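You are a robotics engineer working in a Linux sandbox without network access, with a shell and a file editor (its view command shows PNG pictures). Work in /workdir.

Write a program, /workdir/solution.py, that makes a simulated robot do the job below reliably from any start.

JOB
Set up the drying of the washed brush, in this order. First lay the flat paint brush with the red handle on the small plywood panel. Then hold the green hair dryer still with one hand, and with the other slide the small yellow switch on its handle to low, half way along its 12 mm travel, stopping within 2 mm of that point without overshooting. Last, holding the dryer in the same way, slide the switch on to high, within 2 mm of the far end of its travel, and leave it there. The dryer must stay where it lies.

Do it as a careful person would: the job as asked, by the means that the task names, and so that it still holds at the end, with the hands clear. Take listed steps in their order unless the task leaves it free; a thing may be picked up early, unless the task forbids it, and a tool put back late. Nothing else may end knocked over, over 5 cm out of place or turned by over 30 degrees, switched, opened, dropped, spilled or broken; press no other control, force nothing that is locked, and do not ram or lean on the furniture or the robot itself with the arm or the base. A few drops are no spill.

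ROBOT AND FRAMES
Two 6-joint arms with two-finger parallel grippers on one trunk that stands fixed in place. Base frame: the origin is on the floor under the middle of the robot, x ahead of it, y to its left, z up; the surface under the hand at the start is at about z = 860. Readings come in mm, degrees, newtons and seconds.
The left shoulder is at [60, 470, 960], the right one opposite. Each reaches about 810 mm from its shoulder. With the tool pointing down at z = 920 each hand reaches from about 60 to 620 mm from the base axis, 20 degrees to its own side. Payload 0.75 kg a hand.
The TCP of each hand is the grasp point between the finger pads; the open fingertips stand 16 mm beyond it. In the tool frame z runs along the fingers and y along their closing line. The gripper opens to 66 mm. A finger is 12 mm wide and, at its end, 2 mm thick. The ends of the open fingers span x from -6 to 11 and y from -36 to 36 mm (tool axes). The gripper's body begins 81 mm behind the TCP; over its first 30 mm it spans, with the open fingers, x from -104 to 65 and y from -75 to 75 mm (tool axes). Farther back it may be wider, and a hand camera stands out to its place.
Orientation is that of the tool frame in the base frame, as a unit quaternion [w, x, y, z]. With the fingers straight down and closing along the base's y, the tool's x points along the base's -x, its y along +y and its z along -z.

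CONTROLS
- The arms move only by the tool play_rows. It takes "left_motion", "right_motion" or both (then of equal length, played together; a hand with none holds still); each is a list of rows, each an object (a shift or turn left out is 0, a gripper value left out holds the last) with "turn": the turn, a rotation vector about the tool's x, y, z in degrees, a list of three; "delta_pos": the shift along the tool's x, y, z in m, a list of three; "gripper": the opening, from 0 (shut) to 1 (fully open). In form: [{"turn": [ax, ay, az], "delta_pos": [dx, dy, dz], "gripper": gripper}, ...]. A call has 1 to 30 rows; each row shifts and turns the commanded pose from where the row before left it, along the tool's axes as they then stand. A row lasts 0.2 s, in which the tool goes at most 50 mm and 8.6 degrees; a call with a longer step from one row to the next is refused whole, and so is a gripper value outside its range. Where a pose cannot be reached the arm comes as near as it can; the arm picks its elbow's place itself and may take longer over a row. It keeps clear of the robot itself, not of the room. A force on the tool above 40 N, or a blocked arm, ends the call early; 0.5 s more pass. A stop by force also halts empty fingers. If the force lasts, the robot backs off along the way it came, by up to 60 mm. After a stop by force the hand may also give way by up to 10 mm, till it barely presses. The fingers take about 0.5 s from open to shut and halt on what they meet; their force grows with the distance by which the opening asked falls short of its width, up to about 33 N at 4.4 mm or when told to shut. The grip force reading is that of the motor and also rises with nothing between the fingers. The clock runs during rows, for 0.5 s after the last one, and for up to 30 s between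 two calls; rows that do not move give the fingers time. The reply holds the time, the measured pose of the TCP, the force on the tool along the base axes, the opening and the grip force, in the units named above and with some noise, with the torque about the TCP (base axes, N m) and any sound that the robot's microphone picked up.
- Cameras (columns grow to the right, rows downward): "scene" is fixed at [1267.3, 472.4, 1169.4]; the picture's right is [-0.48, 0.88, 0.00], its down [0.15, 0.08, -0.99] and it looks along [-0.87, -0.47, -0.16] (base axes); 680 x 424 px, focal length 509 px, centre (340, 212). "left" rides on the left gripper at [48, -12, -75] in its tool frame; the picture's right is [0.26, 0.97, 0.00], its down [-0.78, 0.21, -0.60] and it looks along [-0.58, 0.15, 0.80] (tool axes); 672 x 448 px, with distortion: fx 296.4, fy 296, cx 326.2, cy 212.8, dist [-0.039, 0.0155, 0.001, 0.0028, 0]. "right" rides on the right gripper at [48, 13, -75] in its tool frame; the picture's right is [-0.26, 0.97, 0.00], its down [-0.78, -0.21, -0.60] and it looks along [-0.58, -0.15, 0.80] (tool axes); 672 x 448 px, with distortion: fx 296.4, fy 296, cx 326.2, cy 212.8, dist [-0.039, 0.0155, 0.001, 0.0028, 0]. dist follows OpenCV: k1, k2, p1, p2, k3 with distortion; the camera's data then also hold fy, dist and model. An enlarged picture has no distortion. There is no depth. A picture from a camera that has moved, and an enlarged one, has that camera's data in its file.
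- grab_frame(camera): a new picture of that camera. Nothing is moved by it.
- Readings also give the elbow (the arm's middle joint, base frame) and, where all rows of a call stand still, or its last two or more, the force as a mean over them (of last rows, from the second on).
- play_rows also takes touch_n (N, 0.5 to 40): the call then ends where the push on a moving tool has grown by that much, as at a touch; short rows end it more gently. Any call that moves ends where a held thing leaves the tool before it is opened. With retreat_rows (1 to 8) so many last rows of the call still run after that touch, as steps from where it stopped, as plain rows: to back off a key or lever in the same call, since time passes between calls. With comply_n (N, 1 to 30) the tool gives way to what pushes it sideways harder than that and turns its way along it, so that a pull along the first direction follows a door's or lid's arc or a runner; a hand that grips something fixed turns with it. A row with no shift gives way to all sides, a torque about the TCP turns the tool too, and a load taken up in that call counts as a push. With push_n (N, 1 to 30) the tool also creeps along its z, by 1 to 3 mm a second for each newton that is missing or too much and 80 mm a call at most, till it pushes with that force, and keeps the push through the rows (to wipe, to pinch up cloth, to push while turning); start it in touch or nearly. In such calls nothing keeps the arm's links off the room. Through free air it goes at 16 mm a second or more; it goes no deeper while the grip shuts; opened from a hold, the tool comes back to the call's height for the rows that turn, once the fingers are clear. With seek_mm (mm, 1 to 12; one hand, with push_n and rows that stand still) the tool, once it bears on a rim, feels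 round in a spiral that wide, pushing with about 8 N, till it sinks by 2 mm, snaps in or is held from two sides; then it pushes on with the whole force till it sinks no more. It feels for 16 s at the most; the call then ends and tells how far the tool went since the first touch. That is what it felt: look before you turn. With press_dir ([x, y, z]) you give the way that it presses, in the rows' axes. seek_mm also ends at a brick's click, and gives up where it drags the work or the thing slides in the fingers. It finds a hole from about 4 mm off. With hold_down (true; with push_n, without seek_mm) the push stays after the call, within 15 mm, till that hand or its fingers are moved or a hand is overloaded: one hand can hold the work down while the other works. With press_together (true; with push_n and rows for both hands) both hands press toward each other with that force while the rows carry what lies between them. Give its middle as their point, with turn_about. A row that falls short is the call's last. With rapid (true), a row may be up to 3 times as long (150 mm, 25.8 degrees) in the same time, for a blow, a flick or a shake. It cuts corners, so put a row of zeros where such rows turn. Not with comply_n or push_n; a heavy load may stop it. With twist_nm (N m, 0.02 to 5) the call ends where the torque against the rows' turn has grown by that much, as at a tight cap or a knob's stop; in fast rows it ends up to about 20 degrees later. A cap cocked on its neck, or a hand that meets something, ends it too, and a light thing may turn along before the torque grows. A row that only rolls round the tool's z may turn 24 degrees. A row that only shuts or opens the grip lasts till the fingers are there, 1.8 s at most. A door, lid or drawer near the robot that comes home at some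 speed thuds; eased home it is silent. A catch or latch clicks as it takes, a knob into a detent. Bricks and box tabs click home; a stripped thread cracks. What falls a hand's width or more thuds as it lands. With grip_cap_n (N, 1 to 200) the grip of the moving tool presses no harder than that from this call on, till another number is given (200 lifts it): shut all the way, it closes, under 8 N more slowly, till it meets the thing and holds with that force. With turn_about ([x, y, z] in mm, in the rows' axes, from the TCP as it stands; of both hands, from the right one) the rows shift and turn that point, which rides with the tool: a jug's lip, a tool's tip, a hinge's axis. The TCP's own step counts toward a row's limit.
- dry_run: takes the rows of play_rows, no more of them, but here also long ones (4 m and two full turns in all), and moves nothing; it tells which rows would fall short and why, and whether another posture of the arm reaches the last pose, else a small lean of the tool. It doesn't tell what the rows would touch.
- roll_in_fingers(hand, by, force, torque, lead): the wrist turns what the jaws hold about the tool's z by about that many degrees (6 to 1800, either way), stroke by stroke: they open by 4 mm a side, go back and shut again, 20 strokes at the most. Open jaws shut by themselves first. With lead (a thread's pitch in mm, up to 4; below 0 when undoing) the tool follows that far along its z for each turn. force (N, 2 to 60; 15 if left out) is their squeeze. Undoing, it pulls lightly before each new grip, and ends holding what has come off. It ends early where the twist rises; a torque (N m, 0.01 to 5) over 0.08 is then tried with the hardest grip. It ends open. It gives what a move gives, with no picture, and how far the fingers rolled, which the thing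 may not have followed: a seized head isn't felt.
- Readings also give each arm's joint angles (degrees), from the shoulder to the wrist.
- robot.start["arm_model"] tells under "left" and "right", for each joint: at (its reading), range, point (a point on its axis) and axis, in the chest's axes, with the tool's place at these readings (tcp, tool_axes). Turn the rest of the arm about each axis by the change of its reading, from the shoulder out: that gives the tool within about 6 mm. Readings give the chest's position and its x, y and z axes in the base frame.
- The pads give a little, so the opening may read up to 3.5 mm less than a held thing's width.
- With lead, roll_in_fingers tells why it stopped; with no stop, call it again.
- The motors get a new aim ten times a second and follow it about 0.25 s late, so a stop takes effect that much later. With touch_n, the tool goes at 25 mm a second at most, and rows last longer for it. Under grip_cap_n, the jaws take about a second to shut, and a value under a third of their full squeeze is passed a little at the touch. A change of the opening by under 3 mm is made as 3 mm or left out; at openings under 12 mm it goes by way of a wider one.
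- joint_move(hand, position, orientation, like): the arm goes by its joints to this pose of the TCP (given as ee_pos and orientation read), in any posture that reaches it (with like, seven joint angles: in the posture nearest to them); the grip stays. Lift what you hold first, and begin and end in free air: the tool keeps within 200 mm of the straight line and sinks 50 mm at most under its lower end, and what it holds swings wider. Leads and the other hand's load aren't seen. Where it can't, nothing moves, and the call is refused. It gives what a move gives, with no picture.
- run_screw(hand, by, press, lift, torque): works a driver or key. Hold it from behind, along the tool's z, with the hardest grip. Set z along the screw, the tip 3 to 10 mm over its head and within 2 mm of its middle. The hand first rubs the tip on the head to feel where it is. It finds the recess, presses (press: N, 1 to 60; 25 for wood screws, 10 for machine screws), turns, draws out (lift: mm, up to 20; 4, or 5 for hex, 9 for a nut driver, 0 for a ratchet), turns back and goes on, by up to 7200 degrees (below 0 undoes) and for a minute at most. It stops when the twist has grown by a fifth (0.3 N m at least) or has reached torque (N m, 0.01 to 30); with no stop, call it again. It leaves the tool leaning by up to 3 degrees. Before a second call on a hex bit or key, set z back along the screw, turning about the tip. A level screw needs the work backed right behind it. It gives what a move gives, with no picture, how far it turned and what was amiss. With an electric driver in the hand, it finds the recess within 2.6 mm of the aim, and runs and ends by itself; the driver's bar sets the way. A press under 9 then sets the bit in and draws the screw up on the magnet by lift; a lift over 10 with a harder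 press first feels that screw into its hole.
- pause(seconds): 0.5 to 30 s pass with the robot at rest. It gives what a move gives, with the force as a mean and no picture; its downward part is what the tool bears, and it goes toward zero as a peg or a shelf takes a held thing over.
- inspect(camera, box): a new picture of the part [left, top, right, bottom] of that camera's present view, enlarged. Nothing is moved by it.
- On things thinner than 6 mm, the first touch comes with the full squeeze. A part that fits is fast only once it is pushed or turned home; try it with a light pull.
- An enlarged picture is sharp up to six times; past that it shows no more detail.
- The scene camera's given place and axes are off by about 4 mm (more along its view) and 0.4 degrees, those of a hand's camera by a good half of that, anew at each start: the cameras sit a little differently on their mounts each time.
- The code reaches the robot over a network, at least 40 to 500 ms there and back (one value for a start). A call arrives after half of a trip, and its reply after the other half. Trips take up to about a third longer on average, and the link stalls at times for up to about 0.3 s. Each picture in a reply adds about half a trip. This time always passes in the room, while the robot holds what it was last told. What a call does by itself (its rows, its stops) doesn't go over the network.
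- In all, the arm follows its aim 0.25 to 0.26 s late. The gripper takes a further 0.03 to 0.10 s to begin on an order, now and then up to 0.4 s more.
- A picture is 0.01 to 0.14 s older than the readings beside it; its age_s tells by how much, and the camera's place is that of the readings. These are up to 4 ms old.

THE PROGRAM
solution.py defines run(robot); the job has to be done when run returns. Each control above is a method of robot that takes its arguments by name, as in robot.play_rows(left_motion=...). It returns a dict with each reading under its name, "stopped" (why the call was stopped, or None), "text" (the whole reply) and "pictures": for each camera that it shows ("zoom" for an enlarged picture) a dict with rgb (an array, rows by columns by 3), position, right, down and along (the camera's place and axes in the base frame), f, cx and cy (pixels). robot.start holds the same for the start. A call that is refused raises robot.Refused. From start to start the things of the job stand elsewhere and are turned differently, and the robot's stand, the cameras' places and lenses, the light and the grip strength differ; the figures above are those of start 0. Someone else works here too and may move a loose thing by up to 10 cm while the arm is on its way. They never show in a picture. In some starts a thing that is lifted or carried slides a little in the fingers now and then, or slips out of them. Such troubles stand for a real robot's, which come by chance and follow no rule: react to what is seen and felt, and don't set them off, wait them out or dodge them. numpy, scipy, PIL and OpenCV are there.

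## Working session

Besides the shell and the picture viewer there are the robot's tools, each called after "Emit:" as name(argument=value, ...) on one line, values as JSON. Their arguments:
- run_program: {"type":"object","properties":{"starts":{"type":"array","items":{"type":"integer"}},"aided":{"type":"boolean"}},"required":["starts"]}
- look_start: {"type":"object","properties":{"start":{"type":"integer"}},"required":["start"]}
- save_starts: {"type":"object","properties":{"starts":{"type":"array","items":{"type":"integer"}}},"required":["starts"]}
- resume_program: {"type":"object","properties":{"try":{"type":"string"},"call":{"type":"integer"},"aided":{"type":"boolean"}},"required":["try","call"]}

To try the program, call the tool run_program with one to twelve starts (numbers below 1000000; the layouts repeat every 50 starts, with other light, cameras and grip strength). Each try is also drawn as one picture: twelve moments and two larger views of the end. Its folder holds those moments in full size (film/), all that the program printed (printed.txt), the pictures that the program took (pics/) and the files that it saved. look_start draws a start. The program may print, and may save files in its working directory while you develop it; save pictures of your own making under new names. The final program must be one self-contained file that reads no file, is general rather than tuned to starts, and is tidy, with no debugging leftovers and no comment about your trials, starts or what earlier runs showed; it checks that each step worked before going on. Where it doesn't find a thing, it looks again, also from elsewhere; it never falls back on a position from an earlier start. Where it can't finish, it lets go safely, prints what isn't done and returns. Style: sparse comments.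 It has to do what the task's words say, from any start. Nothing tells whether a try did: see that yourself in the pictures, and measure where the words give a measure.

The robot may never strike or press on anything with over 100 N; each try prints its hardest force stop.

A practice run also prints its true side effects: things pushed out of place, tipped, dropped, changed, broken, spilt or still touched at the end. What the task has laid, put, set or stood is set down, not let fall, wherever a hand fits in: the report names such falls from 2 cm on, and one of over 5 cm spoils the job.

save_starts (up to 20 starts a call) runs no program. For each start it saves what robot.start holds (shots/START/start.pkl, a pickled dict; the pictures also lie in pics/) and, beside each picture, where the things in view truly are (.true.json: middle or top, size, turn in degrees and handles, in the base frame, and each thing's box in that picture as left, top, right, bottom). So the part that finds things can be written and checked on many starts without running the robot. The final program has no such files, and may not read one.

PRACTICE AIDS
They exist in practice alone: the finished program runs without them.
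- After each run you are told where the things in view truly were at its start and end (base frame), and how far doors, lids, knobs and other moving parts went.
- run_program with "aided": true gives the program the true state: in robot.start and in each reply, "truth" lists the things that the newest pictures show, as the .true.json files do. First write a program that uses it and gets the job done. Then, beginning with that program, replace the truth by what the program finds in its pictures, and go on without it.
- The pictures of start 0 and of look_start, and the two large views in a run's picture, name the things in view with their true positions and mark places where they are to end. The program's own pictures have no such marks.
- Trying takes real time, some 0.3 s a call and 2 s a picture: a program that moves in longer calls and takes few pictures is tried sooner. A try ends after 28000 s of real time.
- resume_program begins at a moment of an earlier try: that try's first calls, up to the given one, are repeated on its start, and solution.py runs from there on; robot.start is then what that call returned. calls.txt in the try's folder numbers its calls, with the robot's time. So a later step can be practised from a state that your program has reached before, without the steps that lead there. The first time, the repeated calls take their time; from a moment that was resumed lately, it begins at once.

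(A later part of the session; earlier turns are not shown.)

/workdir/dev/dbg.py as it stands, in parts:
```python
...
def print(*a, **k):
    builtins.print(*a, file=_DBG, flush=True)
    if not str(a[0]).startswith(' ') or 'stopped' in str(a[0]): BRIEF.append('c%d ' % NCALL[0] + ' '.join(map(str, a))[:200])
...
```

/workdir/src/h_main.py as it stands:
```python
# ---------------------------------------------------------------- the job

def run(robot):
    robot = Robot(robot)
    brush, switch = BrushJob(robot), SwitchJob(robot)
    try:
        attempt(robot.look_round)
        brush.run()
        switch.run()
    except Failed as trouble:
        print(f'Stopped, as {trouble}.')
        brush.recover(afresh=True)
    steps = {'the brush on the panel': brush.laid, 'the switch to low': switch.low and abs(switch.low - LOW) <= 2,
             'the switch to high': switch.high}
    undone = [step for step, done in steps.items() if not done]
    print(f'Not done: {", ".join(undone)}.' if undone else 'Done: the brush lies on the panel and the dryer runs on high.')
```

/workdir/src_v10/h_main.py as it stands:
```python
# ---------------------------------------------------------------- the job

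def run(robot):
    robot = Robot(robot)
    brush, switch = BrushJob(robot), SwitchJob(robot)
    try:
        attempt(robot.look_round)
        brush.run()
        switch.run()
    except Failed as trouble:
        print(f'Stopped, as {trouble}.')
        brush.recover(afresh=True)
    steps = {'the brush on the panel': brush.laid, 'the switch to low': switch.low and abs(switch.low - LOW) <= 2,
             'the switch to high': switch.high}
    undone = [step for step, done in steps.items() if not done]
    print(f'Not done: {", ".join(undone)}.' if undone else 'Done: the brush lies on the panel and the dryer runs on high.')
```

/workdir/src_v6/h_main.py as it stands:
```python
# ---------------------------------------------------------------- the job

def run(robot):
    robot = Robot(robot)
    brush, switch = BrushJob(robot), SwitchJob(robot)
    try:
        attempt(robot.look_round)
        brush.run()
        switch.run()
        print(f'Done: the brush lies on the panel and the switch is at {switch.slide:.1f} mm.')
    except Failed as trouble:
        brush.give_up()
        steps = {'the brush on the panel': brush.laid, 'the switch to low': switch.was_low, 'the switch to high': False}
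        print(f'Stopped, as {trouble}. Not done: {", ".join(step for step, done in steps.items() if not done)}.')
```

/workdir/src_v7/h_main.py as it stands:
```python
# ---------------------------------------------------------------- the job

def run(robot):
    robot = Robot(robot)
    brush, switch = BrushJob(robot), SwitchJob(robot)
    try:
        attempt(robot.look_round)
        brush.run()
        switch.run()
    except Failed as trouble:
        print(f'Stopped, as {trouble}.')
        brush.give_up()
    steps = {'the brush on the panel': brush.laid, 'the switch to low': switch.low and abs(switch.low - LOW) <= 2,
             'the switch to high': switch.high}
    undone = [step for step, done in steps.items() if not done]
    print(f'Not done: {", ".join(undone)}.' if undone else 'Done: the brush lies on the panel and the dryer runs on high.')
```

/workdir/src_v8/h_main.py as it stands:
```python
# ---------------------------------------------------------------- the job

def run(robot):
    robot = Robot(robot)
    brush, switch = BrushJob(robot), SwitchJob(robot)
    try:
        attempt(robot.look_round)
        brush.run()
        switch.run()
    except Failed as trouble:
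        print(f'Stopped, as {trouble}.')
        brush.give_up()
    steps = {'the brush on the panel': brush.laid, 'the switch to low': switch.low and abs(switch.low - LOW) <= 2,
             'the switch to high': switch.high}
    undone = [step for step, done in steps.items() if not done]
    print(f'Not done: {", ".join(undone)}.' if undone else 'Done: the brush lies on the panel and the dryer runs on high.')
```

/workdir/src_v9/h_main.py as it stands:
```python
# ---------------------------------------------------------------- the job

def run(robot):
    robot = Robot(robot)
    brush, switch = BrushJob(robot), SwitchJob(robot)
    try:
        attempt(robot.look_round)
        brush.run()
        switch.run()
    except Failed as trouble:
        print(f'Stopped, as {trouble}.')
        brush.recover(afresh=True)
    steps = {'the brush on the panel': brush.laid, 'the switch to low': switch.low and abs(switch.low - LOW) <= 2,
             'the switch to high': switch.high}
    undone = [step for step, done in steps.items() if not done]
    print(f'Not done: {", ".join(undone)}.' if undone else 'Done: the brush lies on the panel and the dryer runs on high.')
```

View /workdir/runs/047_start501/film.png

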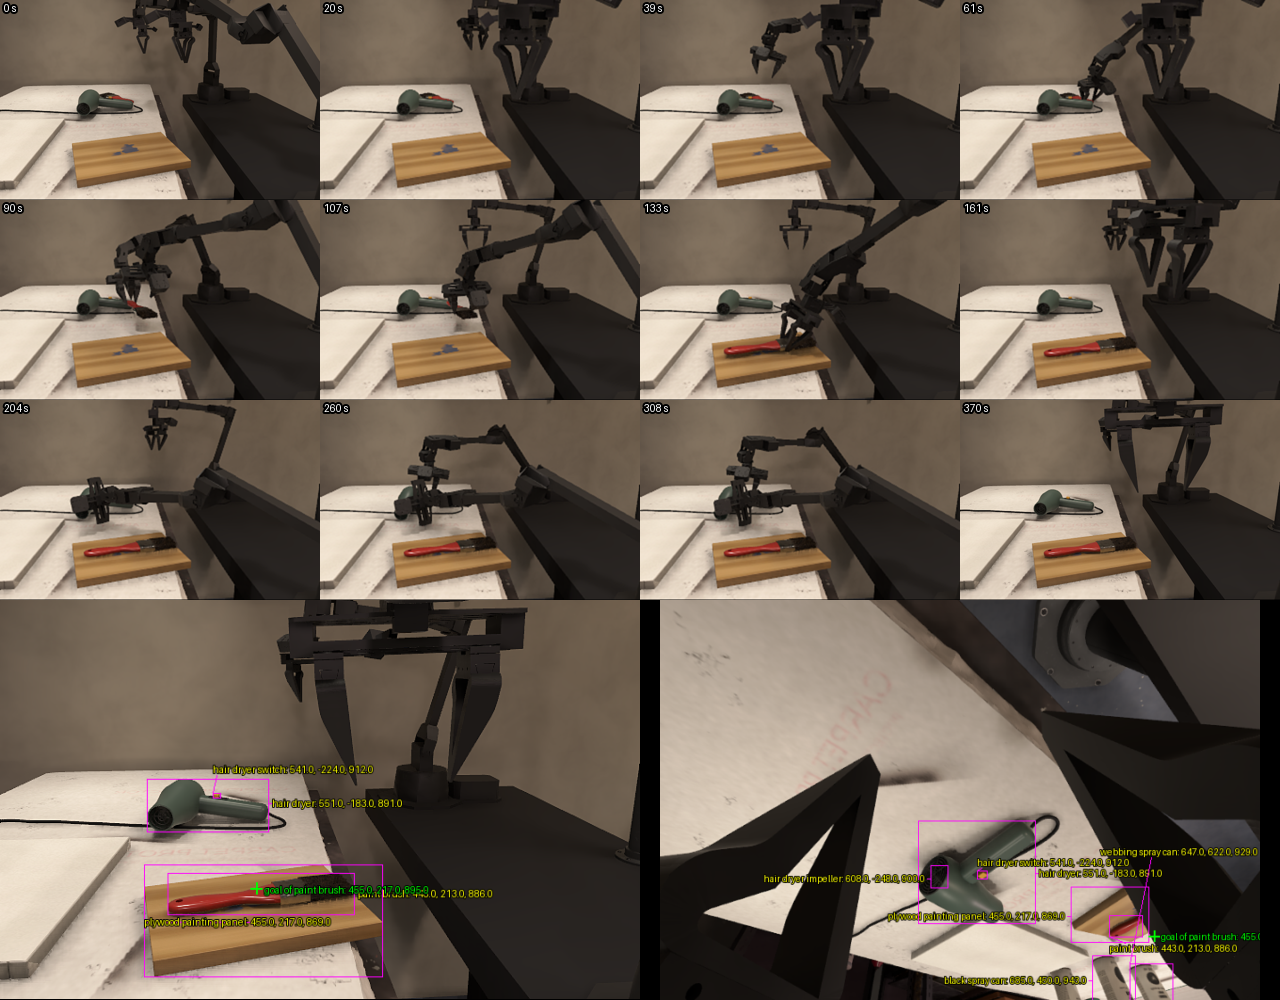

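Emit:
run_program(starts=[414,415,416,417,418,419,420,421,422,424,426,427], aided=true)

```text
start 414: the program ran to its end; ended at 363 s after 194 calls; force stops 0; side effects: none; picture: runs/048_start414/film.png
truly, at the start (base frame, mm): paint brush middle [511.0, -387.0, 868.0], turned -109.0 degrees; plywood painting panel middle [452.0, 176.0, 869.0], turned 174.0 degrees; hair dryer middle [408.0, -69.0, 891.0], turned -115.0 degrees; hair dryer switch middle [376.0, -101.0, 910.0], slid to -0.0 (shut 0.0, open 12.0); hair dryer impeller middle [444.0, -148.0, 900.0], turned to -1.7 degrees (shut 0.0, open 360.0); hair dryer cord middle [759.0, -420.0, 870.0]
truly, at the end (base frame, mm): paint brush middle [447.0, 186.0, 886.0], turned 175.0 degrees; plywood painting panel middle [452.0, 179.0, 869.0], turned 174.0 degrees; hair dryer middle [409.0, -69.0, 891.0], turned -116.0 degrees; hair dryer switch middle [387.0, -105.0, 912.0], slid to 12.0 (shut 0.0, open 12.0)
truly, parts that move: hair dryer switch slides from 0 (shut) to 12 (open) mm: -0 at the start, -0 to 12 on the way, 12 at the end; hair dryer impeller turns from 0 (shut) to 360 (open) degrees: -1.7 at the start, -1.7 to -1.7 on the way, -1.7 at the end
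g-1 | g-4 | g-5 | x-76/50 | slid | g26 | g26 | x-76/51 | right handle | left ferrule | laid c119 | hold left 54/56 | (6.2) | s=6.2/6.2 | c170 The switch rests at 6.2 mm. | s=12.0/12.0 | c185 The switch rests at 12.0 mm. | c194 Done: the brush lies on the panel and the dryer runs on high.

start 415: the program ran to its end; ended at 209 s after 156 calls; force stops 0; side effects: none; picture: runs/048_start415/film.png
truly, at the start (base frame, mm): paint brush middle [544.0, -341.0, 868.0], turned -134.0 degrees; plywood painting panel middle [485.0, 374.0, 869.0], turned -93.0 degrees; hair dryer middle [480.0, -98.0, 891.0], turned 58.0 degrees; hair dryer switch middle [516.0, -71.0, 911.0], slid to -0.0 (shut 0.0, open 12.0); hair dryer impeller middle [454.0, -16.0, 900.0], turned to -1.6 degrees (shut 0.0, open 360.0)
truly, at the end (base frame, mm): paint brush middle [475.0, 374.0, 886.0], turned 85.0 degrees; plywood painting panel middle [477.0, 376.0, 869.0], turned -94.0 degrees; hair dryer middle [479.0, -97.0, 891.0], turned 58.0 degrees; hair dryer switch middle [505.0, -64.0, 912.0], slid to 12.0 (shut 0.0, open 12.0); spray can cap middle [685.0, 550.0, 1034.0], turned -80.0 degrees; black spray can middle [685.0, 550.0, 943.0], turned -80.0 degrees
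truly, parts that move: hair dryer switch slides from 0 (shut) to 12 (open) mm: -0 at the start, -0 to 12 on the way, 12 at the end; hair dryer impeller turns from 0 (shut) to 360 (open) degrees: -1.6 at the start, -1.6 to 252156 on the way, 252156 at the end
x36/66 | right ferrule | left handle | laid c79 | hold left 54/56 | (4.6) | (5.5) | s=5.8/5.6 | c132 The switch rests at 5.8 mm. | s=12.1/12.0 | c147 The switch rests at 12.0 mm. | c156 Done: the brush lies on the panel and the dryer runs on high.

start 416: the program ran to its end; ended at 268 s after 157 calls; force stops 0; side effects: none; picture: runs/048_start416/film.png
truly, at the start (base frame, mm): paint brush middle [442.0, -493.0, 868.0], turned 108.0 degrees; plywood painting panel middle [448.0, 185.0, 869.0], turned -63.0 degrees; hair dryer middle [419.0, -140.0, 891.0], turned -48.0 degrees; hair dryer switch middle [436.0, -182.0, 910.0], slid to -0.0 (shut 0.0, open 12.0); hair dryer impeller middle [506.0, -138.0, 900.0], turned to -0.4 degrees (shut 0.0, open 360.0)
truly, at the end (base frame, mm): paint brush middle [444.0, 188.0, 886.0], turned 116.0 degrees; plywood painting panel middle [447.0, 185.0, 869.0], turned -62.0 degrees; hair dryer middle [425.0, -141.0, 891.0], turned -48.0 degrees; hair dryer switch middle [450.0, -174.0, 912.0], slid to 12.0 (shut 0.0, open 12.0); black spray can middle [635.0, 450.0, 943.0], turned -80.0 degrees; webbing spray can middle [597.0, 622.0, 929.0], turned -53.0 degrees; hair dryer impeller middle [511.0, -138.0, 900.0], turned to 376429.0 degrees (shut 0.0, open 360.0)
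truly, parts that move: hair dryer switch slides from 0 (shut) to 12 (open) mm: -0 at the start, -0 to 12 on the way, 12 at the end; hair dryer impeller turns from 0 (shut) to 360 (open) degrees: -0.4 at the start, -0.4 to 376429 on the way, 376429 at the end
g35 | x-76/50 | right handle | left ferrule | laid c75 | hold left 54/57 | (4.5) | (5.5) | s=5.6/5.5 | c130 The switch rests at 5.6 mm. | s=12.1/12.0 | c148 The switch rests at 12.1 mm. | c157 Done: the brush lies on the panel and the dryer runs on high.

start 417: the program ran to its end; ended at 232 s after 160 calls; force stops 0; side effects: none; picture: runs/048_start417/film.png
truly, at the start (base frame, mm): paint brush middle [368.0, -408.0, 868.0], turned 118.0 degrees; plywood painting panel middle [402.0, 248.0, 869.0], turned 92.0 degrees; hair dryer middle [439.0, -33.0, 888.0], turned -33.0 degrees; hair dryer switch middle [462.0, -67.0, 914.0], slid to -0.0 (shut 0.0, open 12.0); hair dryer impeller middle [520.0, -8.0, 906.0], turned to -1.3 degrees (shut 0.0, open 360.0)
truly, at the end (base frame, mm): paint brush middle [410.0, 251.0, 886.0], turned 93.0 degrees; plywood painting panel middle [401.0, 248.0, 869.0], turned 92.0 degrees; hair dryer middle [440.0, -34.0, 888.0], turned -34.0 degrees; hair dryer switch middle [470.0, -58.0, 915.0], slid to 12.0 (shut 0.0, open 12.0); black spray can middle [635.0, 500.0, 943.0], turned -80.0 degrees; webbing spray can middle [597.0, 672.0, 929.0], turned -53.0 degrees
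truly, parts that move: hair dryer switch slides from 0 (shut) to 12 (open) mm: -0 at the start, -0 to 12 on the way, 12 at the end; hair dryer impeller turns from 0 (shut) to 360 (open) degrees: -1.3 at the start, -1.3 to 271524 on the way, 271524 at the end
x-76/50 | right handle | left ferrule | laid c77 | hold left 54/57 | (4.2) | (5.6) | s=5.6/5.5 | c136 The switch rests at 5.6 mm. | s=12.0/12.0 | c151 The switch rests at 12.0 mm. | c160 Done: the brush lies on the panel and the dryer runs on high.

start 418: the program ran to its end; ended at 318 s after 216 calls; force stops 0; side effects: none; picture: runs/048_start418/film.png
truly, at the start (base frame, mm): paint brush middle [454.0, -220.0, 868.0], turned 5.0 degrees; plywood painting panel middle [423.0, 321.0, 869.0], turned -178.0 degrees; hair dryer middle [433.0, 14.0, 888.0], turned -87.0 degrees; hair dryer switch middle [420.0, -25.0, 913.0], slid to -0.0 (shut 0.0, open 12.0)
truly, at the end (base frame, mm): paint brush middle [429.0, 321.0, 886.0], turned 5.0 degrees; plywood painting panel middle [423.0, 321.0, 869.0], turned -178.0 degrees; hair dryer middle [435.0, 14.0, 888.0], turned -87.0 degrees; hair dryer switch middle [433.0, -25.0, 915.0], slid to 12.0 (shut 0.0, open 12.0); spray can cap middle [635.0, 550.0, 1034.0], turned -80.0 degrees; black spray can middle [635.0, 550.0, 943.0], turned -80.0 degrees; webbing spray can middle [597.0, 722.0, 929.0], turned -53.0 degrees; spray can cap middle [770.0, 515.0, 1034.0], turned -105.0 degrees
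truly, parts that move: hair dryer switch slides from 0 (shut) to 12 (open) mm: -0 at the start, -0 to 12 on the way, 12 at the end; hair dryer impeller turns from 0 (shut) to 360 (open) degrees: -1.7 at the start, -1.7 to -1.7 on the way, -1.7 at the end
g-13 | g-13 | g-8 | x70/60 | slid | g32 | g35 | x-76/50 | right handle | left ferrule | laid c131 | hold left 54/56 | (4.0) | (5.0) | s=5.0/5.0 | c188 The switch rests at 5.0 mm. | s=11.9/12.0 | c206 The switch rests at 12.0 mm. | c216 Done: the brush lies on the panel and the dryer runs on high.

start 419: the program ran to its end; ended at 266 s after 178 calls; force stops 0; side effects: none; picture: runs/048_start419/film.png
truly, at the start (base frame, mm): paint brush middle [516.0, -489.0, 868.0], turned 34.0 degrees; plywood painting panel middle [410.0, 216.0, 869.0], turned -57.0 degrees; hair dryer middle [399.0, -118.0, 891.0], turned -173.0 degrees; hair dryer switch middle [355.0, -108.0, 910.0], slid to -0.0 (shut 0.0, open 12.0)
truly, at the end (base frame, mm): paint brush middle [411.0, 218.0, 886.0], turned 123.0 degrees; plywood painting panel middle [411.0, 216.0, 869.0], turned -57.0 degrees; hair dryer middle [398.0, -119.0, 891.0], turned -173.0 degrees; hair dryer switch middle [356.0, -121.0, 912.0], slid to 12.0 (shut 0.0, open 12.0)
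truly, parts that move: hair dryer switch slides from 0 (shut) to 12 (open) mm: -0 at the start, -0 to 12 on the way, 12 at the end
x-76/50 | right handle | left ferrule | laid c84 | hold right 54/54 | (4.3) | (6.0) | s=6.2/6.1 | c144 The switch rests at 6.2 mm. | s=12.1/12.0 | c168 The switch rests at 11.9 mm. | c178 Done: the brush lies on the panel and the dryer runs on high.

start 420: the program ran to its end; ended at 228 s after 169 calls; force stops 0; side effects: none; picture: runs/048_start420/film.png
truly, at the start (base frame, mm): paint brush middle [526.0, -357.0, 868.0], turned 35.0 degrees; plywood painting panel middle [444.0, 305.0, 869.0], turned 45.0 degrees; hair dryer middle [508.0, -112.0, 891.0], turned 103.0 degrees; hair dryer switch middle [514.0, -68.0, 910.0], slid to -0.0 (shut 0.0, open 12.0)
truly, at the end (base frame, mm): paint brush middle [443.0, 297.0, 886.0], turned -136.0 degrees; plywood painting panel middle [444.0, 305.0, 869.0], turned 45.0 degrees; hair dryer middle [507.0, -112.0, 891.0], turned 102.0 degrees; hair dryer switch middle [502.0, -70.0, 912.0], slid to 12.0 (shut 0.0, open 12.0)
truly, parts that move: hair dryer switch slides from 0 (shut) to 12 (open) mm: -0 at the start, -0 to 12 on the way, 12 at the end; hair dryer impeller turns from 0 (shut) to 360 (open) degrees: -1.3 at the start, -1.3 to -1.3 on the way, -1.3 at the end
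x-76/50 | right handle | left ferrule | laid c88 | hold right 54/56 | (4.5) | (5.8) | s=5.8/5.7 | c142 The switch rests at 5.8 mm. | s=12.1/12.0 | c160 The switch rests at 12.0 mm. | c169 Done: the brush lies on the panel and the dryer runs on high.

start 421: the program ran to its end; ended at 228 s after 169 calls; force stops 0; side effects: none; picture: runs/048_start421/film.png
truly, at the start (base frame, mm): paint brush middle [453.0, -377.0, 868.0], turned 151.0 degrees; plywood painting panel middle [442.0, 181.0, 869.0], turned 160.0 degrees; hair dryer middle [370.0, -118.0, 891.0], turned 10.0 degrees; hair dryer switch middle [414.0, -126.0, 910.0], slid to -0.0 (shut 0.0, open 12.0); hair dryer impeller middle [415.0, -44.0, 900.0], turned to -0.6 degrees (shut 0.0, open 360.0)
truly, at the end (base frame, mm): paint brush middle [442.0, 185.0, 886.0], turned 162.0 degrees; plywood painting panel middle [442.0, 182.0, 869.0], turned 160.0 degrees; hair dryer middle [370.0, -118.0, 891.0], turned 9.0 degrees; hair dryer switch middle [413.0, -115.0, 912.0], slid to 12.0 (shut 0.0, open 12.0); spray can cap middle [635.0, 550.0, 1034.0], turned -80.0 degrees; black spray can middle [635.0, 550.0, 943.0], turned -80.0 degrees; webbing spray can middle [597.0, 722.0, 929.0], turned -53.0 degrees
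truly, parts that move: hair dryer switch slides from 0 (shut) to 12 (open) mm: -0 at the start, -0 to 12 on the way, 12 at the end; hair dryer impeller turns from 0 (shut) to 360 (open) degrees: -0.6 at the start, -0.6 to 250069 on the way, 250069 at the end
x-76/50 | right handle | left ferrule | laid c92 | hold left 54/56 | (3.8) | (5.7) | s=6.2/5.8 | c145 The switch rests at 6.2 mm. | s=12.2/12.0 | c159 The switch rests at 12.1 mm. | c169 Done: the brush lies on the panel and the dryer runs on high.

start 422: the program ran to its end; ended at 218 s after 152 calls; force stops 0; side effects: none; picture: runs/048_start422/film.png
truly, at the start (base frame, mm): paint brush middle [432.0, -373.0, 868.0], turned -100.0 degrees; plywood painting panel middle [453.0, 275.0, 869.0], turned -106.0 degrees; hair dryer middle [469.0, -105.0, 888.0], turned -85.0 degrees; hair dryer switch middle [457.0, -145.0, 914.0], slid to -0.0 (shut 0.0, open 12.0)
truly, at the end (base frame, mm): paint brush middle [450.0, 274.0, 886.0], turned 73.0 degrees; plywood painting panel middle [453.0, 275.0, 869.0], turned -106.0 degrees; hair dryer middle [469.0, -106.0, 888.0], turned -84.0 degrees; hair dryer switch middle [469.0, -144.0, 915.0], slid to 12.0 (shut 0.0, open 12.0); black spray can middle [635.0, 550.0, 943.0], turned -80.0 degrees; webbing spray can middle [597.0, 722.0, 929.0], turned -53.0 degrees; hair dryer impeller middle [539.0, -153.0, 906.0], turned to 309755.6 degrees (shut 0.0, open 360.0)
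truly, parts that move: hair dryer switch slides from 0 (shut) to 12 (open) mm: -0 at the start, -0 to 12 on the way, 12 at the end; hair dryer impeller turns from 0 (shut) to 360 (open) degrees: -1.8 at the start, -1.8 to 309756 on the way, 309756 at the end; spray nozzle slides from 0 (shut) to 3 (open) mm: -0 at the start, -0 to -0 on the way, -0 at the end
g10 | g11 | x-76/50 | right handle | left ferrule | laid c81 | hold left 54/57 | (5.0) | s=5.0/5.0 | c128 The switch rests at 5.0 mm. | s=11.9/12.0 | c143 The switch rests at 11.9 mm. | c152 Done: the brush lies on the panel and the dryer runs on high.

start 424: the program ran to its end; ended at 273 s after 163 calls; force stops 0; side effects: none; picture: runs/048_start424/film.png
truly, at the start (base frame, mm): paint brush middle [496.0, -431.0, 868.0], turned -39.0 degrees; plywood painting panel middle [426.0, 237.0, 869.0], turned 153.0 degrees; hair dryer middle [459.0, -115.0, 891.0], turned 55.0 degrees; hair dryer switch middle [496.0, -90.0, 911.0], slid to -0.0 (shut 0.0, open 12.0)
truly, at the end (base frame, mm): paint brush middle [423.0, 240.0, 886.0], turned 129.0 degrees; plywood painting panel middle [427.0, 238.0, 869.0], turned 153.0 degrees; hair dryer middle [460.0, -114.0, 891.0], turned 56.0 degrees; hair dryer switch middle [486.0, -81.0, 912.0], slid to 12.0 (shut 0.0, open 12.0)
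truly, parts that move: hair dryer switch slides from 0 (shut) to 12 (open) mm: -0 at the start, -0 to 12 on the way, 12 at the end
x-76/50 | right handle | left ferrule | laid c83 | hold left 54/56 | (4.0) | (6.3) | s=6.2/6.3 | c134 The switch rests at 6.2 mm. | s=11.9/12.0 | c152 The switch rests at 11.8 mm. | c163 Done: the brush lies on the panel and the dryer runs on high.

start 426: the program ran to its end; ended at 258 s after 163 calls; force stops 1, the hardest at 40 N; side effects: none; picture: runs/048_start426/film.png
truly, at the start (base frame, mm): paint brush middle [439.0, -408.0, 868.0], turned -76.0 degrees; plywood painting panel middle [457.0, 225.0, 869.0], turned -109.0 degrees; hair dryer middle [436.0, -109.0, 891.0], turned 50.0 degrees; hair dryer switch middle [475.0, -86.0, 911.0], slid to -0.0 (shut 0.0, open 12.0)
truly, at the end (base frame, mm): paint brush middle [459.0, 230.0, 886.0], turned 82.0 degrees; plywood painting panel middle [457.0, 225.0, 869.0], turned -109.0 degrees; hair dryer middle [435.0, -108.0, 891.0], turned 51.0 degrees; hair dryer switch middle [464.0, -78.0, 912.0], slid to 12.0 (shut 0.0, open 12.0)
truly, parts that move: hair dryer switch slides from 0 (shut) to 12 (open) mm: -0 at the start, -0 to 12 on the way, 12 at the end
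x-76/49 | right handle | left ferrule | laid c81 | hold left 54/54 | (6.2) | s=6.3/6.4 | c138 The switch rests at 6.3 mm. | s=11.9/12.0 | c153 The switch rests at 11.8 mm. | c161    [stopped] 161 stopped in row 2 (left hand): the force on the tool passed its limit at 40 N (the readings | c163 Done: the brush lies on the panel and the dryer runs on high.

start 427: the program ran to its end; ended at 232 s after 157 calls; force stops 0; side effects: none; picture: runs/048_start427/film.png
truly, at the start (base frame, mm): paint brush middle [494.0, -411.0, 868.0], turned 179.0 degrees; plywood painting panel middle [456.0, 300.0, 869.0], turned 0.0 degrees; hair dryer middle [394.0, -67.0, 888.0], turned -14.0 degrees; hair dryer switch middle [427.0, -91.0, 914.0], slid to -0.0 (shut 0.0, open 12.0); hair dryer impeller middle [462.0, -17.0, 906.0], turned to -1.4 degrees (shut 0.0, open 360.0)
truly, at the end (base frame, mm): paint brush middle [454.0, 295.0, 886.0], turned 178.0 degrees; plywood painting panel middle [456.0, 302.0, 869.0], turned 0.0 degrees; hair dryer middle [396.0, -69.0, 888.0], turned -14.0 degrees; hair dryer switch middle [432.0, -82.0, 915.0], slid to 12.0 (shut 0.0, open 12.0)
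truly, parts that move: hair dryer switch slides from 0 (shut) to 12 (open) mm: -0 at the start, -0 to 12 on the way, 12 at the end; hair dryer impeller turns from 0 (shut) to 360 (open) degrees: -1.4 at the start, -1.5 to 290532 on the way, 290532 at the end
x-76/50 | right handle | left ferrule | laid c83 | hold left 54/56 | (4.8) | (6.0) | s=6.7/6.7 | c136 The switch rests at 6.7 mm. | s=11.9/12.0 | c148 The switch rests at 12.0 mm. | c157 Done: the brush lies on the panel and the dryer runs on high.
```

```bash
cd /workdir; sed -n '/ plan /,/take_hold/p' runs/048_start426/dbg.txt | cut -c1-200; tail -12 runs/048_start426/dbg.txt | cut -c1-200; tail -12 runs/048_start426/calls.txt; cat > solution.py <<'E'
def run(robot):
    print(robot.start['text'][:900])
E
```

```text
 plan c81-88 3.6s holder left w 54 cost 1.5 at [-109.7   81.5  -11.7] z [ 0.  -0.5 -0.9] push 0.3 x [1.  0.1 0.1] z [ 0.1  0.  -1. ]
 go c88-89 0.0s left [-68.7  45.1  36.5  11.6  79.5  61.9] miss [-0.6 -1.6 -3.1] w 66.1
  f021 c90 fit dryer [480.4 -87.2 904.3] 48.3 up [0.2 7.6] err [ 6.2 -0.4 -0.8  0.1 -0.2 -1.7] {'green': (92, 0.98)}
 settle c90-97 0.0s left miss [-0.   0.   1.7 -0.1 -0.4  0.3] lag [-1.  -1.6  2.5]
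  f022 c98 fit dryer [481.7 -87.2 904.7] 48.1 up [-0.2  7.6] err [ 7.4 -0.4 -0.4 -0.2  0.  -1.9] {'green': (89, 0.99)}
 settle c98-113 0.0s left miss [0.2 1.3 1.8 0.2 0.1 0.3] lag [ 0.8 -0.  -2.9]
 jaws c113-114 0.0s left (0, 16) w 54.3 F 14.4
 take_hold c88-114 0.5s None
 watch c149-150 0.2s w 36.7/36.9 tip [ 0.7 -5.   2.7] s 11.88 true 12.0 off -16.9 dryer [435.0, -108.0, 891.0] 51.0 8
 let_rest c147-150 0.2s None
 jaws c150-151 0.0s right (40.0,) w 39.5 F 0.0
 watch c152-153 0.2s w 40.0/39.5 tip [-6.6 -4.8  8.5] s 11.82 true 12.0 off -16.6 dryer [435.0, -108.0, 891.0] 51.0 8
The switch rests at 11.8 mm.
 go c155-156 0.0s right [  0.  -16.5  99.8  -0.   96.8 160. ] miss [-2.9 -0.3  3.1] w 39.5
 jaws c156-157 0.0s right (66.0,) w 65.7 F 0.0
 jaws c157-158 0.0s left (66.0,) w 66.1 F 0.1
   [stopped] 161 stopped in row 2 (left hand): the force on the tool passed its limit at 40 N (the readings
 go c161-162 0.0s left [  0.  -16.5  99.8  -0.   96.8  64.3] miss [-5.1  1.8  9.7] w 66.1
 jaws c162-163 0.0s left (66.0,) w 66.1 F 0.0
Done: the brush lies on the panel and the dryer runs on high.
152 233.9 s play_rows
153 234.2 s inspect
154 235.4 s play_rows
155 237.2 s play_rows
156 241.6 s play_rows
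157 244.1 s play_rows
158 245.9 s play_rows
159 247.0 s play_rows
160 249.0 s play_rows
161 250.1 s play_rows
162 256.5 s play_rows
163 258.1 s play_rows
```

Emit:
resume_program(try="048_start426", call=161)

```text
start 426: the program ran to its end; ended at 250 s after 0 calls; force stops 1, the hardest at 40 N; side effects: none; picture: runs/049_start426/film.png
truly, at the start (base frame, mm): paint brush middle [439.0, -408.0, 868.0], turned -76.0 degrees; plywood painting panel middle [457.0, 225.0, 869.0], turned -109.0 degrees; hair dryer middle [436.0, -109.0, 891.0], turned 50.0 degrees; hair dryer switch middle [475.0, -86.0, 911.0], slid to -0.0 (shut 0.0, open 12.0)
truly, at the end (base frame, mm): paint brush middle [459.0, 230.0, 886.0], turned 82.0 degrees; plywood painting panel middle [457.0, 225.0, 869.0], turned -109.0 degrees; hair dryer middle [435.0, -108.0, 891.0], turned 51.0 degrees; hair dryer switch middle [464.0, -78.0, 912.0], slid to 12.0 (shut 0.0, open 12.0)
truly, parts that move: hair dryer switch slides from 0 (shut) to 12 (open) mm: -0 at the start, -0 to 12 on the way, 12 at the end
clock: 250.1
left_ee_pos: [331.6, -100.1, 959.1]
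left_orientation: [0.159, 0.896, 0.41, 0.059]
left_force: [-13.8, 29.4, -6.9]
left_ft_torque: [-0.03, -0.04, -0.01]
left_gripper_width: 66.1
left_grip_force: 0.0
left_joint angles: [66.8, 52.0, 0.0, 28.6, -7.2, 81.3, -64.2]
left_elbow: [168.0, 219.0, 1098.0]
right_ee_pos: [327.1, -471.8, 1095.6]
right_orientation: [-0.002, 0.984, 0.174, -0.02]
right_force: [-0.9, 1.7, -1.1]
right_ft_torque: [-0.06, -0.13, -0.04]
right_gripper_width: 65.7
right_grip_force: 0.1
right_joint angles: [-0.2, -15.7, 0.0, 99.9, -0.2, 98.0, 159.6]
right_elbow: [36.0, -469.9, 1265.0]
left joints allow a turn about the tool's z of: [110.0, -240.0]
chest position: [-0.1, -0.1, 960.0]
chest axes: [[1.0, 0.0, 0.0], [0.0, 1.0, 0.0001], [0.0, -0.0001, 1.0]]
stops so far: 1, the hardest at 40 N
stopped in row 2 (left hand): the force on the tool passed its limit at 40 N (t
```

```bash
cd /workdir; ./build.sh src/h_main.py
```

```text
1654 solution.py
```

Emit:
run_program(starts=[428,429,430,431,432,433,434,435,436,437,438,439], aided=true)

```text
start 428: the program ran to its end; ended at 227 s after 160 calls; force stops 0; side effects: none; picture: runs/050_start428/film.png
truly, at the start (base frame, mm): paint brush middle [533.0, -438.0, 868.0], turned -58.0 degrees; plywood painting panel middle [429.0, 216.0, 869.0], turned 165.0 degrees; hair dryer middle [457.0, -67.0, 892.0], turned -134.0 degrees
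truly, at the end (base frame, mm): paint brush middle [426.0, 226.0, 886.0], turned 166.0 degrees; plywood painting panel middle [429.0, 216.0, 869.0], turned 166.0 degrees; hair dryer middle [456.0, -67.0, 892.0], turned -132.0 degrees; hair dryer switch middle [425.0, -96.0, 913.0], slid to 12.0 (shut 0.0, open 12.0); hair dryer impeller middle [467.0, -153.0, 900.0], turned to 289380.8 degrees (shut 0.0, open 360.0)
truly, parts that move: hair dryer switch slides from 0 (shut) to 12 (open) mm: -0 at the start, -0 to 12 on the way, 12 at the end; spray nozzle slides from 0 (shut) to 3 (open) mm: -0 at the start, -0 to -0 on the way, -0 at the end; hair dryer impeller turns from 0 (shut) to 360 (open) degrees: -0.7 at the start, -0.7 to 289381 on the way, 289381 at the end
x-76/50 | right handle | left ferrule | laid c82 | hold left 54/57 | (5.4) | s=5.2/5.2 | c139 The switch rests at 5.2 mm. | s=12.1/12.0 | c151 The switch rests at 12.0 mm. | c160 Done: the brush lies on the panel and the dryer runs on high.

start 429: the program ran to its end; ended at 264 s after 165 calls; force stops 0; side effects: none; picture: runs/050_start429/film.png
truly, at the start (base frame, mm): paint brush middle [432.0, -365.0, 868.0], turned -42.0 degrees; plywood painting panel middle [487.0, 232.0, 869.0], turned 100.0 degrees; hair dryer middle [455.0, -152.0, 891.0], turned 88.0 degrees; hair dryer switch middle [472.0, -111.0, 911.0], slid to -0.0 (shut 0.0, open 12.0)
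truly, at the end (base frame, mm): paint brush middle [496.0, 243.0, 886.0], turned -76.0 degrees; plywood painting panel middle [488.0, 232.0, 869.0], turned 100.0 degrees; hair dryer middle [454.0, -152.0, 891.0], turned 87.0 degrees; hair dryer switch middle [459.0, -110.0, 912.0], slid to 12.0 (shut 0.0, open 12.0); hair dryer impeller middle [391.0, -93.0, 900.0], turned to 337907.9 degrees (shut 0.0, open 360.0)
truly, parts that move: hair dryer switch slides from 0 (shut) to 12 (open) mm: -0 at the start, -0 to 12 on the way, 12 at the end; hair dryer impeller turns from 0 (shut) to 360 (open) degrees: -1.6 at the start, -1.6 to 337908 on the way, 337908 at the end
x36/66 | right ferrule | left handle | laid c92 | hold right 54/56 | (4.3) | (5.5) | s=5.5/5.4 | c141 The switch rests at 5.5 mm. | s=12.1/12.0 | c156 The switch rests at 11.6 mm. | c165 Done: the brush lies on the panel and the dryer runs on high.

start 430: the program ran to its end; ended at 295 s after 203 calls; force stops 0; side effects: none; picture: runs/050_start430/film.png
truly, at the start (base frame, mm): paint brush middle [440.0, -395.0, 868.0], turned -112.0 degrees; plywood painting panel middle [458.0, 185.0, 869.0], turned 99.0 degrees; hair dryer middle [420.0, -136.0, 888.0], turned -27.0 degrees; hair dryer switch middle [447.0, -168.0, 914.0], slid to -0.0 (shut 0.0, open 12.0); hair dryer impeller middle [498.0, -102.0, 906.0], turned to -0.1 degrees (shut 0.0, open 360.0)
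truly, at the end (base frame, mm): paint brush middle [470.0, 188.0, 886.0], turned 98.0 degrees; plywood painting panel middle [458.0, 185.0, 869.0], turned 99.0 degrees; hair dryer middle [422.0, -138.0, 888.0], turned -27.0 degrees; hair dryer switch middle [455.0, -158.0, 915.0], slid to 12.0 (shut 0.0, open 12.0); webbing spray can middle [597.0, 672.0, 929.0], turned -53.0 degrees; hair dryer impeller middle [500.0, -104.0, 906.0], turned to 335749.2 degrees (shut 0.0, open 360.0)
truly, parts that move: hair dryer switch slides from 0 (shut) to 12 (open) mm: -0 at the start, -0 to 12 on the way, 12 at the end; hair dryer impeller turns from 0 (shut) to 360 (open) degrees: -0.1 at the start, -0.2 to 335749 on the way, 335749 at the end
g-11 | g-11 | x26/66 | slid | g28 | g28 | x-76/50 | right handle | left ferrule | laid c119 | hold left 54/57 | (3.9) | (5.4) | s=5.4/5.4 | c179 The switch rests at 5.4 mm. | s=12.0/12.0 | c194 The switch rests at 12.0 mm. | c203 Done: the brush lies on the panel and the dryer runs on high.

start 431: the program ran to its end; ended at 272 s after 159 calls; force stops 0; side effects: none; picture: runs/050_start431/film.png
truly, at the start (base frame, mm): paint brush middle [474.0, -302.0, 868.0], turned -15.0 degrees; plywood painting panel middle [439.0, 121.0, 869.0], turned -97.0 degrees; hair dryer middle [429.0, -120.0, 891.0], turned -90.0 degrees; hair dryer switch middle [413.0, -162.0, 910.0], slid to -0.0 (shut 0.0, open 12.0); spray can cap middle [635.0, 450.0, 1034.0], turned -80.0 degrees; spray nozzle middle [597.0, 622.0, 1008.0], slid to -0.0 (shut 0.0, open 3.0); black spray can middle [635.0, 450.0, 943.0], turned -80.0 degrees; hair dryer impeller middle [494.0, -176.0, 900.0], turned to -1.7 degrees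 (shut 0.0, open 360.0); webbing spray can middle [597.0, 622.0, 929.0], turned -53.0 degrees; spray can cap middle [770.0, 415.0, 1034.0], turned -105.0 degrees; white spray can middle [770.0, 415.0, 943.0], turned -105.0 degrees; grey painted glass shard middle [421.0, 806.0, 865.0], turned -90.0 degrees; white painted glass shard middle [478.0, 805.0, 865.0], turned -90.0 degrees
truly, at the end (base frame, mm): paint brush middle [503.0, 154.0, 886.0], turned 81.0 degrees; plywood painting panel middle [496.0, 155.0, 869.0], turned -98.0 degrees; hair dryer middle [431.0, -121.0, 891.0], turned -90.0 degrees; hair dryer switch middle [428.0, -162.0, 912.0], slid to 12.0 (shut 0.0, open 12.0); spray can cap middle [635.0, 450.0, 1034.0], turned -80.0 degrees; black spray can middle [635.0, 450.0, 943.0], turned -80.0 degrees; webbing spray can middle [597.0, 622.0, 929.0], turned -53.0 degrees; hair dryer impeller middle [497.0, -177.0, 900.0], turned to 368507.7 degrees (shut 0.0, open 360.0); spray can cap middle [770.0, 415.0, 1034.0], turned -105.0 degrees
truly, parts that move: hair dryer switch slides from 0 (shut) to 12 (open) mm: -0 at the start, -0 to 12 on the way, 12 at the end; spray nozzle slides from 0 (shut) to 3 (open) mm: -0 at the start, -0 to -0 on the way, -0 at the end; hair dryer impeller turns from 0 (shut) to 360 (open) degrees: -1.7 at the start, -1.7 to 368508 on the way, 368508 at the end
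x-76/50 | right handle | left ferrule | laid c86 | hold left 54/56 | (5.1) | s=5.2/5.0 | c133 The switch rests at 5.2 mm. | s=12.1/12.0 | c150 The switch rests at 12.0 mm. | c159 Done: the brush lies on the panel and the dryer runs on high.

start 432: the program ran to its end; ended at 277 s after 200 calls; force stops 0; side effects: none; picture: runs/050_start432/film.png
truly, at the start (base frame, mm): paint brush middle [480.0, -203.0, 868.0], turned -25.0 degrees; plywood painting panel middle [517.0, 354.0, 869.0], turned 76.0 degrees; hair dryer middle [479.0, -20.0, 891.0], turned -90.0 degrees
truly, at the end (base frame, mm): paint brush middle [513.0, 353.0, 886.0], turned -103.0 degrees; plywood painting panel middle [519.0, 353.0, 869.0], turned 76.0 degrees; hair dryer middle [480.0, -25.0, 891.0], turned -87.0 degrees; hair dryer switch middle [478.0, -68.0, 912.0], slid to 12.0 (shut 0.0, open 12.0)
truly, parts that move: hair dryer switch slides from 0 (shut) to 12 (open) mm: -0 at the start, -0 to 12 on the way, 12 at the end; hair dryer impeller turns from 0 (shut) to 360 (open) degrees: -1.5 at the start, -1.8 to -1.5 on the way, -1.8 at the end
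g-25 | g-15 | g-5 | x-30/24 | slid | g11 | g11 | g15 | x-76/42 | right handle | left ferrule | laid c129 | hold left 54/56 | (5.2) | s=5.2/5.2 | c176 The switch rests at 5.2 mm. | s=11.9/12.0 | c191 The switch rests at 12.0 mm. | c200 Done: the brush lies on the panel and the dryer runs on high.

start 433: the program ran to its end; ended at 226 s after 164 calls; force stops 0; side effects: none; picture: runs/050_start433/film.png
truly, at the start (base frame, mm): paint brush middle [414.0, -395.0, 868.0], turned -144.0 degrees; plywood painting panel middle [468.0, 340.0, 869.0], turned 178.0 degrees; hair dryer middle [458.0, -108.0, 891.0], turned -114.0 degrees; hair dryer switch middle [426.0, -140.0, 910.0], slid to -0.0 (shut 0.0, open 12.0)
truly, at the end (base frame, mm): paint brush middle [470.0, 340.0, 886.0], turned 155.0 degrees; plywood painting panel middle [468.0, 340.0, 869.0], turned 178.0 degrees; hair dryer middle [453.0, -109.0, 891.0], turned -112.0 degrees; hair dryer switch middle [434.0, -147.0, 912.0], slid to 12.0 (shut 0.0, open 12.0)
truly, parts that move: hair dryer switch slides from 0 (shut) to 12 (open) mm: -0 at the start, -0 to 12 on the way, 12 at the end; hair dryer impeller turns from 0 (shut) to 360 (open) degrees: -0.4 at the start, -0.4 to -0.4 on the way, -0.4 at the end
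x-76/50 | right handle | left ferrule | laid c82 | hold left 54/56 | (4.3) | (6.2) | s=6.2/6.2 | c136 The switch rests at 6.2 mm. | s=12.0/12.0 | c154 The switch rests at 12.0 mm. | c164 Done: the brush lies on the panel and the dryer runs on high.

start 434: the program ran to its end; ended at 340 s after 237 calls; force stops 0; side effects: none; picture: runs/050_start434/film.png
truly, at the start (base frame, mm): paint brush middle [411.0, -312.0, 868.0], turned -173.0 degrees; plywood painting panel middle [471.0, 211.0, 869.0], turned 80.0 degrees; hair dryer middle [379.0, -100.0, 888.0], turned -24.0 degrees; hair dryer switch middle [408.0, -130.0, 914.0], slid to -0.0 (shut 0.0, open 12.0)
truly, at the end (base frame, mm): paint brush middle [479.0, 214.0, 886.0], turned 82.0 degrees; plywood painting panel middle [469.0, 211.0, 869.0], turned 81.0 degrees; hair dryer middle [382.0, -94.0, 888.0], turned -24.0 degrees; hair dryer switch middle [416.0, -113.0, 915.0], slid to 12.0 (shut 0.0, open 12.0); black spray can middle [635.0, 550.0, 943.0], turned -80.0 degrees; webbing spray can middle [597.0, 722.0, 929.0], turned -53.0 degrees
truly, parts that move: hair dryer switch slides from 0 (shut) to 12 (open) mm: -0 at the start, -0 to 12 on the way, 12 at the end
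g2 | g2 | g-3 | c41 Brush: the cord lies between the fingers. | g6 | g5 | g3 | x-30/32 | slid | g36 | g35 | x-76/50 | right handle | left ferrule | laid c164 | hold left 54/56 | (5.9) | s=6.0/6.0 | c210 The switch rests at 6.0 mm. | s=12.0/12.0 | c228 The switch rests at 11.9 mm. | c237 Done: the brush lies on the panel and the dryer runs on high.

start 435: the program ran to its end; ended at 281 s after 160 calls; force stops 0; side effects: none; picture: runs/050_start435/film.png
truly, at the start (base frame, mm): paint brush middle [543.0, -328.0, 868.0], turned -33.0 degrees; plywood painting panel middle [478.0, 308.0, 869.0], turned -155.0 degrees; hair dryer middle [514.0, -71.0, 891.0], turned 155.0 degrees
truly, at the end (base frame, mm): paint brush middle [479.0, 304.0, 886.0], turned -156.0 degrees; plywood painting panel middle [479.0, 307.0, 869.0], turned -155.0 degrees; hair dryer middle [513.0, -73.0, 891.0], turned 155.0 degrees; hair dryer switch middle [477.0, -52.0, 912.0], slid to 12.0 (shut 0.0, open 12.0); spray can cap middle [685.0, 500.0, 1034.0], turned -80.0 degrees; black spray can middle [685.0, 500.0, 943.0], turned -80.0 degrees; webbing spray can middle [647.0, 672.0, 929.0], turned -53.0 degrees
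truly, parts that move: hair dryer switch slides from 0 (shut) to 12 (open) mm: -0 at the start, -0 to 12 on the way, 12 at the end
x-76/50 | right handle | left ferrule | laid c87 | hold right 54/55 | (5.5) | s=5.3/5.4 | c136 The switch rests at 5.3 mm. | s=12.2/12.0 | c151 The switch rests at 11.9 mm. | c160 Done: the brush lies on the panel and the dryer runs on high.

start 436: the program ran to its end; ended at 238 s after 172 calls; force stops 0; side effects: none; picture: runs/050_start436/film.png
truly, at the start (base frame, mm): paint brush middle [459.0, -270.0, 868.0], turned -9.0 degrees; plywood painting panel middle [474.0, 315.0, 869.0], turned 13.0 degrees; hair dryer middle [562.0, 56.0, 891.0], turned -176.0 degrees; hair dryer switch middle [519.0, 68.0, 910.0], slid to -0.0 (shut 0.0, open 12.0); hair dryer impeller middle [511.0, -14.0, 900.0], turned to -0.3 degrees (shut 0.0, open 360.0)
truly, at the end (base frame, mm): paint brush middle [473.0, 313.0, 886.0], turned -167.0 degrees; plywood painting panel middle [474.0, 315.0, 869.0], turned 13.0 degrees; hair dryer middle [562.0, 55.0, 891.0], turned -176.0 degrees; hair dryer switch middle [520.0, 55.0, 912.0], slid to 12.0 (shut 0.0, open 12.0)
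truly, parts that move: hair dryer switch slides from 0 (shut) to 12 (open) mm: -0 at the start, -0 to 12 on the way, 12 at the end; hair dryer impeller turns from 0 (shut) to 360 (open) degrees: -0.3 at the start, -0.3 to -0.3 on the way, -0.3 at the end
x-76/50 | right handle | left ferrule | laid c81 | hold right 0/0 | (4.9) | s=5.2/5.1 | c147 The switch rests at 5.2 mm. | s=12.1/12.0 | c164 The switch rests at 12.1 mm. | c172 Done: the brush lies on the panel and the dryer runs on high.

start 437: the program ran to its end; ended at 291 s after 225 calls; force stops 0; side effects: none; picture: runs/050_start437/film.png
truly, at the start (base frame, mm): paint brush middle [499.0, -262.0, 868.0], turned -145.0 degrees; plywood painting panel middle [392.0, 225.0, 869.0], turned 1.0 degrees; hair dryer middle [407.0, -67.0, 891.0], turned -92.0 degrees; hair dryer switch middle [390.0, -108.0, 910.0], slid to -0.0 (shut 0.0, open 12.0)
truly, at the end (base frame, mm): paint brush middle [388.0, 225.0, 886.0], turned -169.0 degrees; plywood painting panel middle [392.0, 226.0, 869.0], turned 1.0 degrees; hair dryer middle [409.0, -66.0, 891.0], turned -92.0 degrees; hair dryer switch middle [404.0, -108.0, 912.0], slid to 12.0 (shut 0.0, open 12.0)
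truly, parts that move: hair dryer switch slides from 0 (shut) to 12 (open) mm: -0 at the start, -0 to 12 on the way, 12 at the end; hair dryer impeller turns from 0 (shut) to 360 (open) degrees: -1.6 at the start, -1.6 to -1.6 on the way, -1.6 at the end
g2 | g2 | x26/66 | slid | g31 | c69 Brush: the brush has been moved. | g32 | g30 | x36/65 | right ferrule | left handle | laid c151 | hold left 54/56 | (5.0) | s=5.4/5.2 | c198 The switch rests at 5.4 mm. | s=12.2/12.0 | c216 The switch rests at 12.1 mm. | c225 Done: the brush lies on the panel and the dryer runs on high.

start 438: the program ran to its end; ended at 225 s after 159 calls; force stops 0; side effects: none; picture: runs/050_start438/film.png
truly, at the start (base frame, mm): paint brush middle [560.0, -386.0, 868.0], turned 136.0 degrees; plywood painting panel middle [472.0, 314.0, 869.0], turned 78.0 degrees; hair dryer middle [527.0, -103.0, 891.0], turned 46.0 degrees; hair dryer switch middle [567.0, -83.0, 911.0], slid to -0.0 (shut 0.0, open 12.0); hair dryer impeller middle [518.0, -17.0, 900.0], turned to -1.6 degrees (shut 0.0, open 360.0)
truly, at the end (base frame, mm): paint brush middle [475.0, 313.0, 886.0], turned 78.0 degrees; plywood painting panel middle [471.0, 314.0, 869.0], turned 77.0 degrees; hair dryer middle [526.0, -102.0, 891.0], turned 46.0 degrees; hair dryer switch middle [558.0, -74.0, 912.0], slid to 12.0 (shut 0.0, open 12.0); spray can cap middle [685.0, 500.0, 1034.0], turned -80.0 degrees; black spray can middle [685.0, 500.0, 943.0], turned -80.0 degrees
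truly, parts that move: hair dryer switch slides from 0 (shut) to 12 (open) mm: -0 at the start, -0 to 12 on the way, 12 at the end; hair dryer impeller turns from 0 (shut) to 360 (open) degrees: -1.6 at the start, -1.6 to 267132 on the way, 267132 at the end
x36/66 | right ferrule | left handle | laid c82 | hold left 54/56 | (4.3) | (5.0) | s=4.9/5.0 | c133 The switch rests at 4.9 mm. | s=12.0/12.0 | c150 The switch rests at 11.9 mm. | c159 Done: the brush lies on the panel and the dryer runs on high.

start 439: the program ran to its end; ended at 222 s after 165 calls; force stops 0; side effects: none; picture: runs/050_start439/film.png
truly, at the start (base frame, mm): paint brush middle [429.0, -397.0, 868.0], turned 21.0 degrees; plywood painting panel middle [421.0, 219.0, 869.0], turned 117.0 degrees; hair dryer middle [375.0, -87.0, 888.0], turned -25.0 degrees; hair dryer switch middle [404.0, -118.0, 914.0], slid to -0.0 (shut 0.0, open 12.0); hair dryer impeller middle [452.0, -51.0, 906.0], turned to -1.4 degrees (shut 0.0, open 360.0)
truly, at the end (base frame, mm): paint brush middle [422.0, 219.0, 886.0], turned 116.0 degrees; plywood painting panel middle [423.0, 219.0, 869.0], turned 117.0 degrees; hair dryer middle [377.0, -86.0, 888.0], turned -25.0 degrees; hair dryer switch middle [410.0, -105.0, 915.0], slid to 12.0 (shut 0.0, open 12.0); black spray can middle [635.0, 500.0, 943.0], turned -80.0 degrees; webbing spray can middle [597.0, 672.0, 929.0], turned -53.0 degrees
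truly, parts that move: hair dryer switch slides from 0 (shut) to 12 (open) mm: -0 at the start, -0 to 12 on the way, 12 at the end; hair dryer impeller turns from 0 (shut) to 360 (open) degrees: -1.4 at the start, -1.4 to 256836 on the way, 256836 at the end
g31 | x-76/50 | right handle | left ferrule | laid c87 | hold left 54/55 | (5.2) | s=5.2/5.2 | c138 The switch rests at 5.2 mm. | s=12.0/12.0 | c155 The switch rests at 12.0 mm. | c165 Done: the brush lies on the panel and the dryer runs on high.
```

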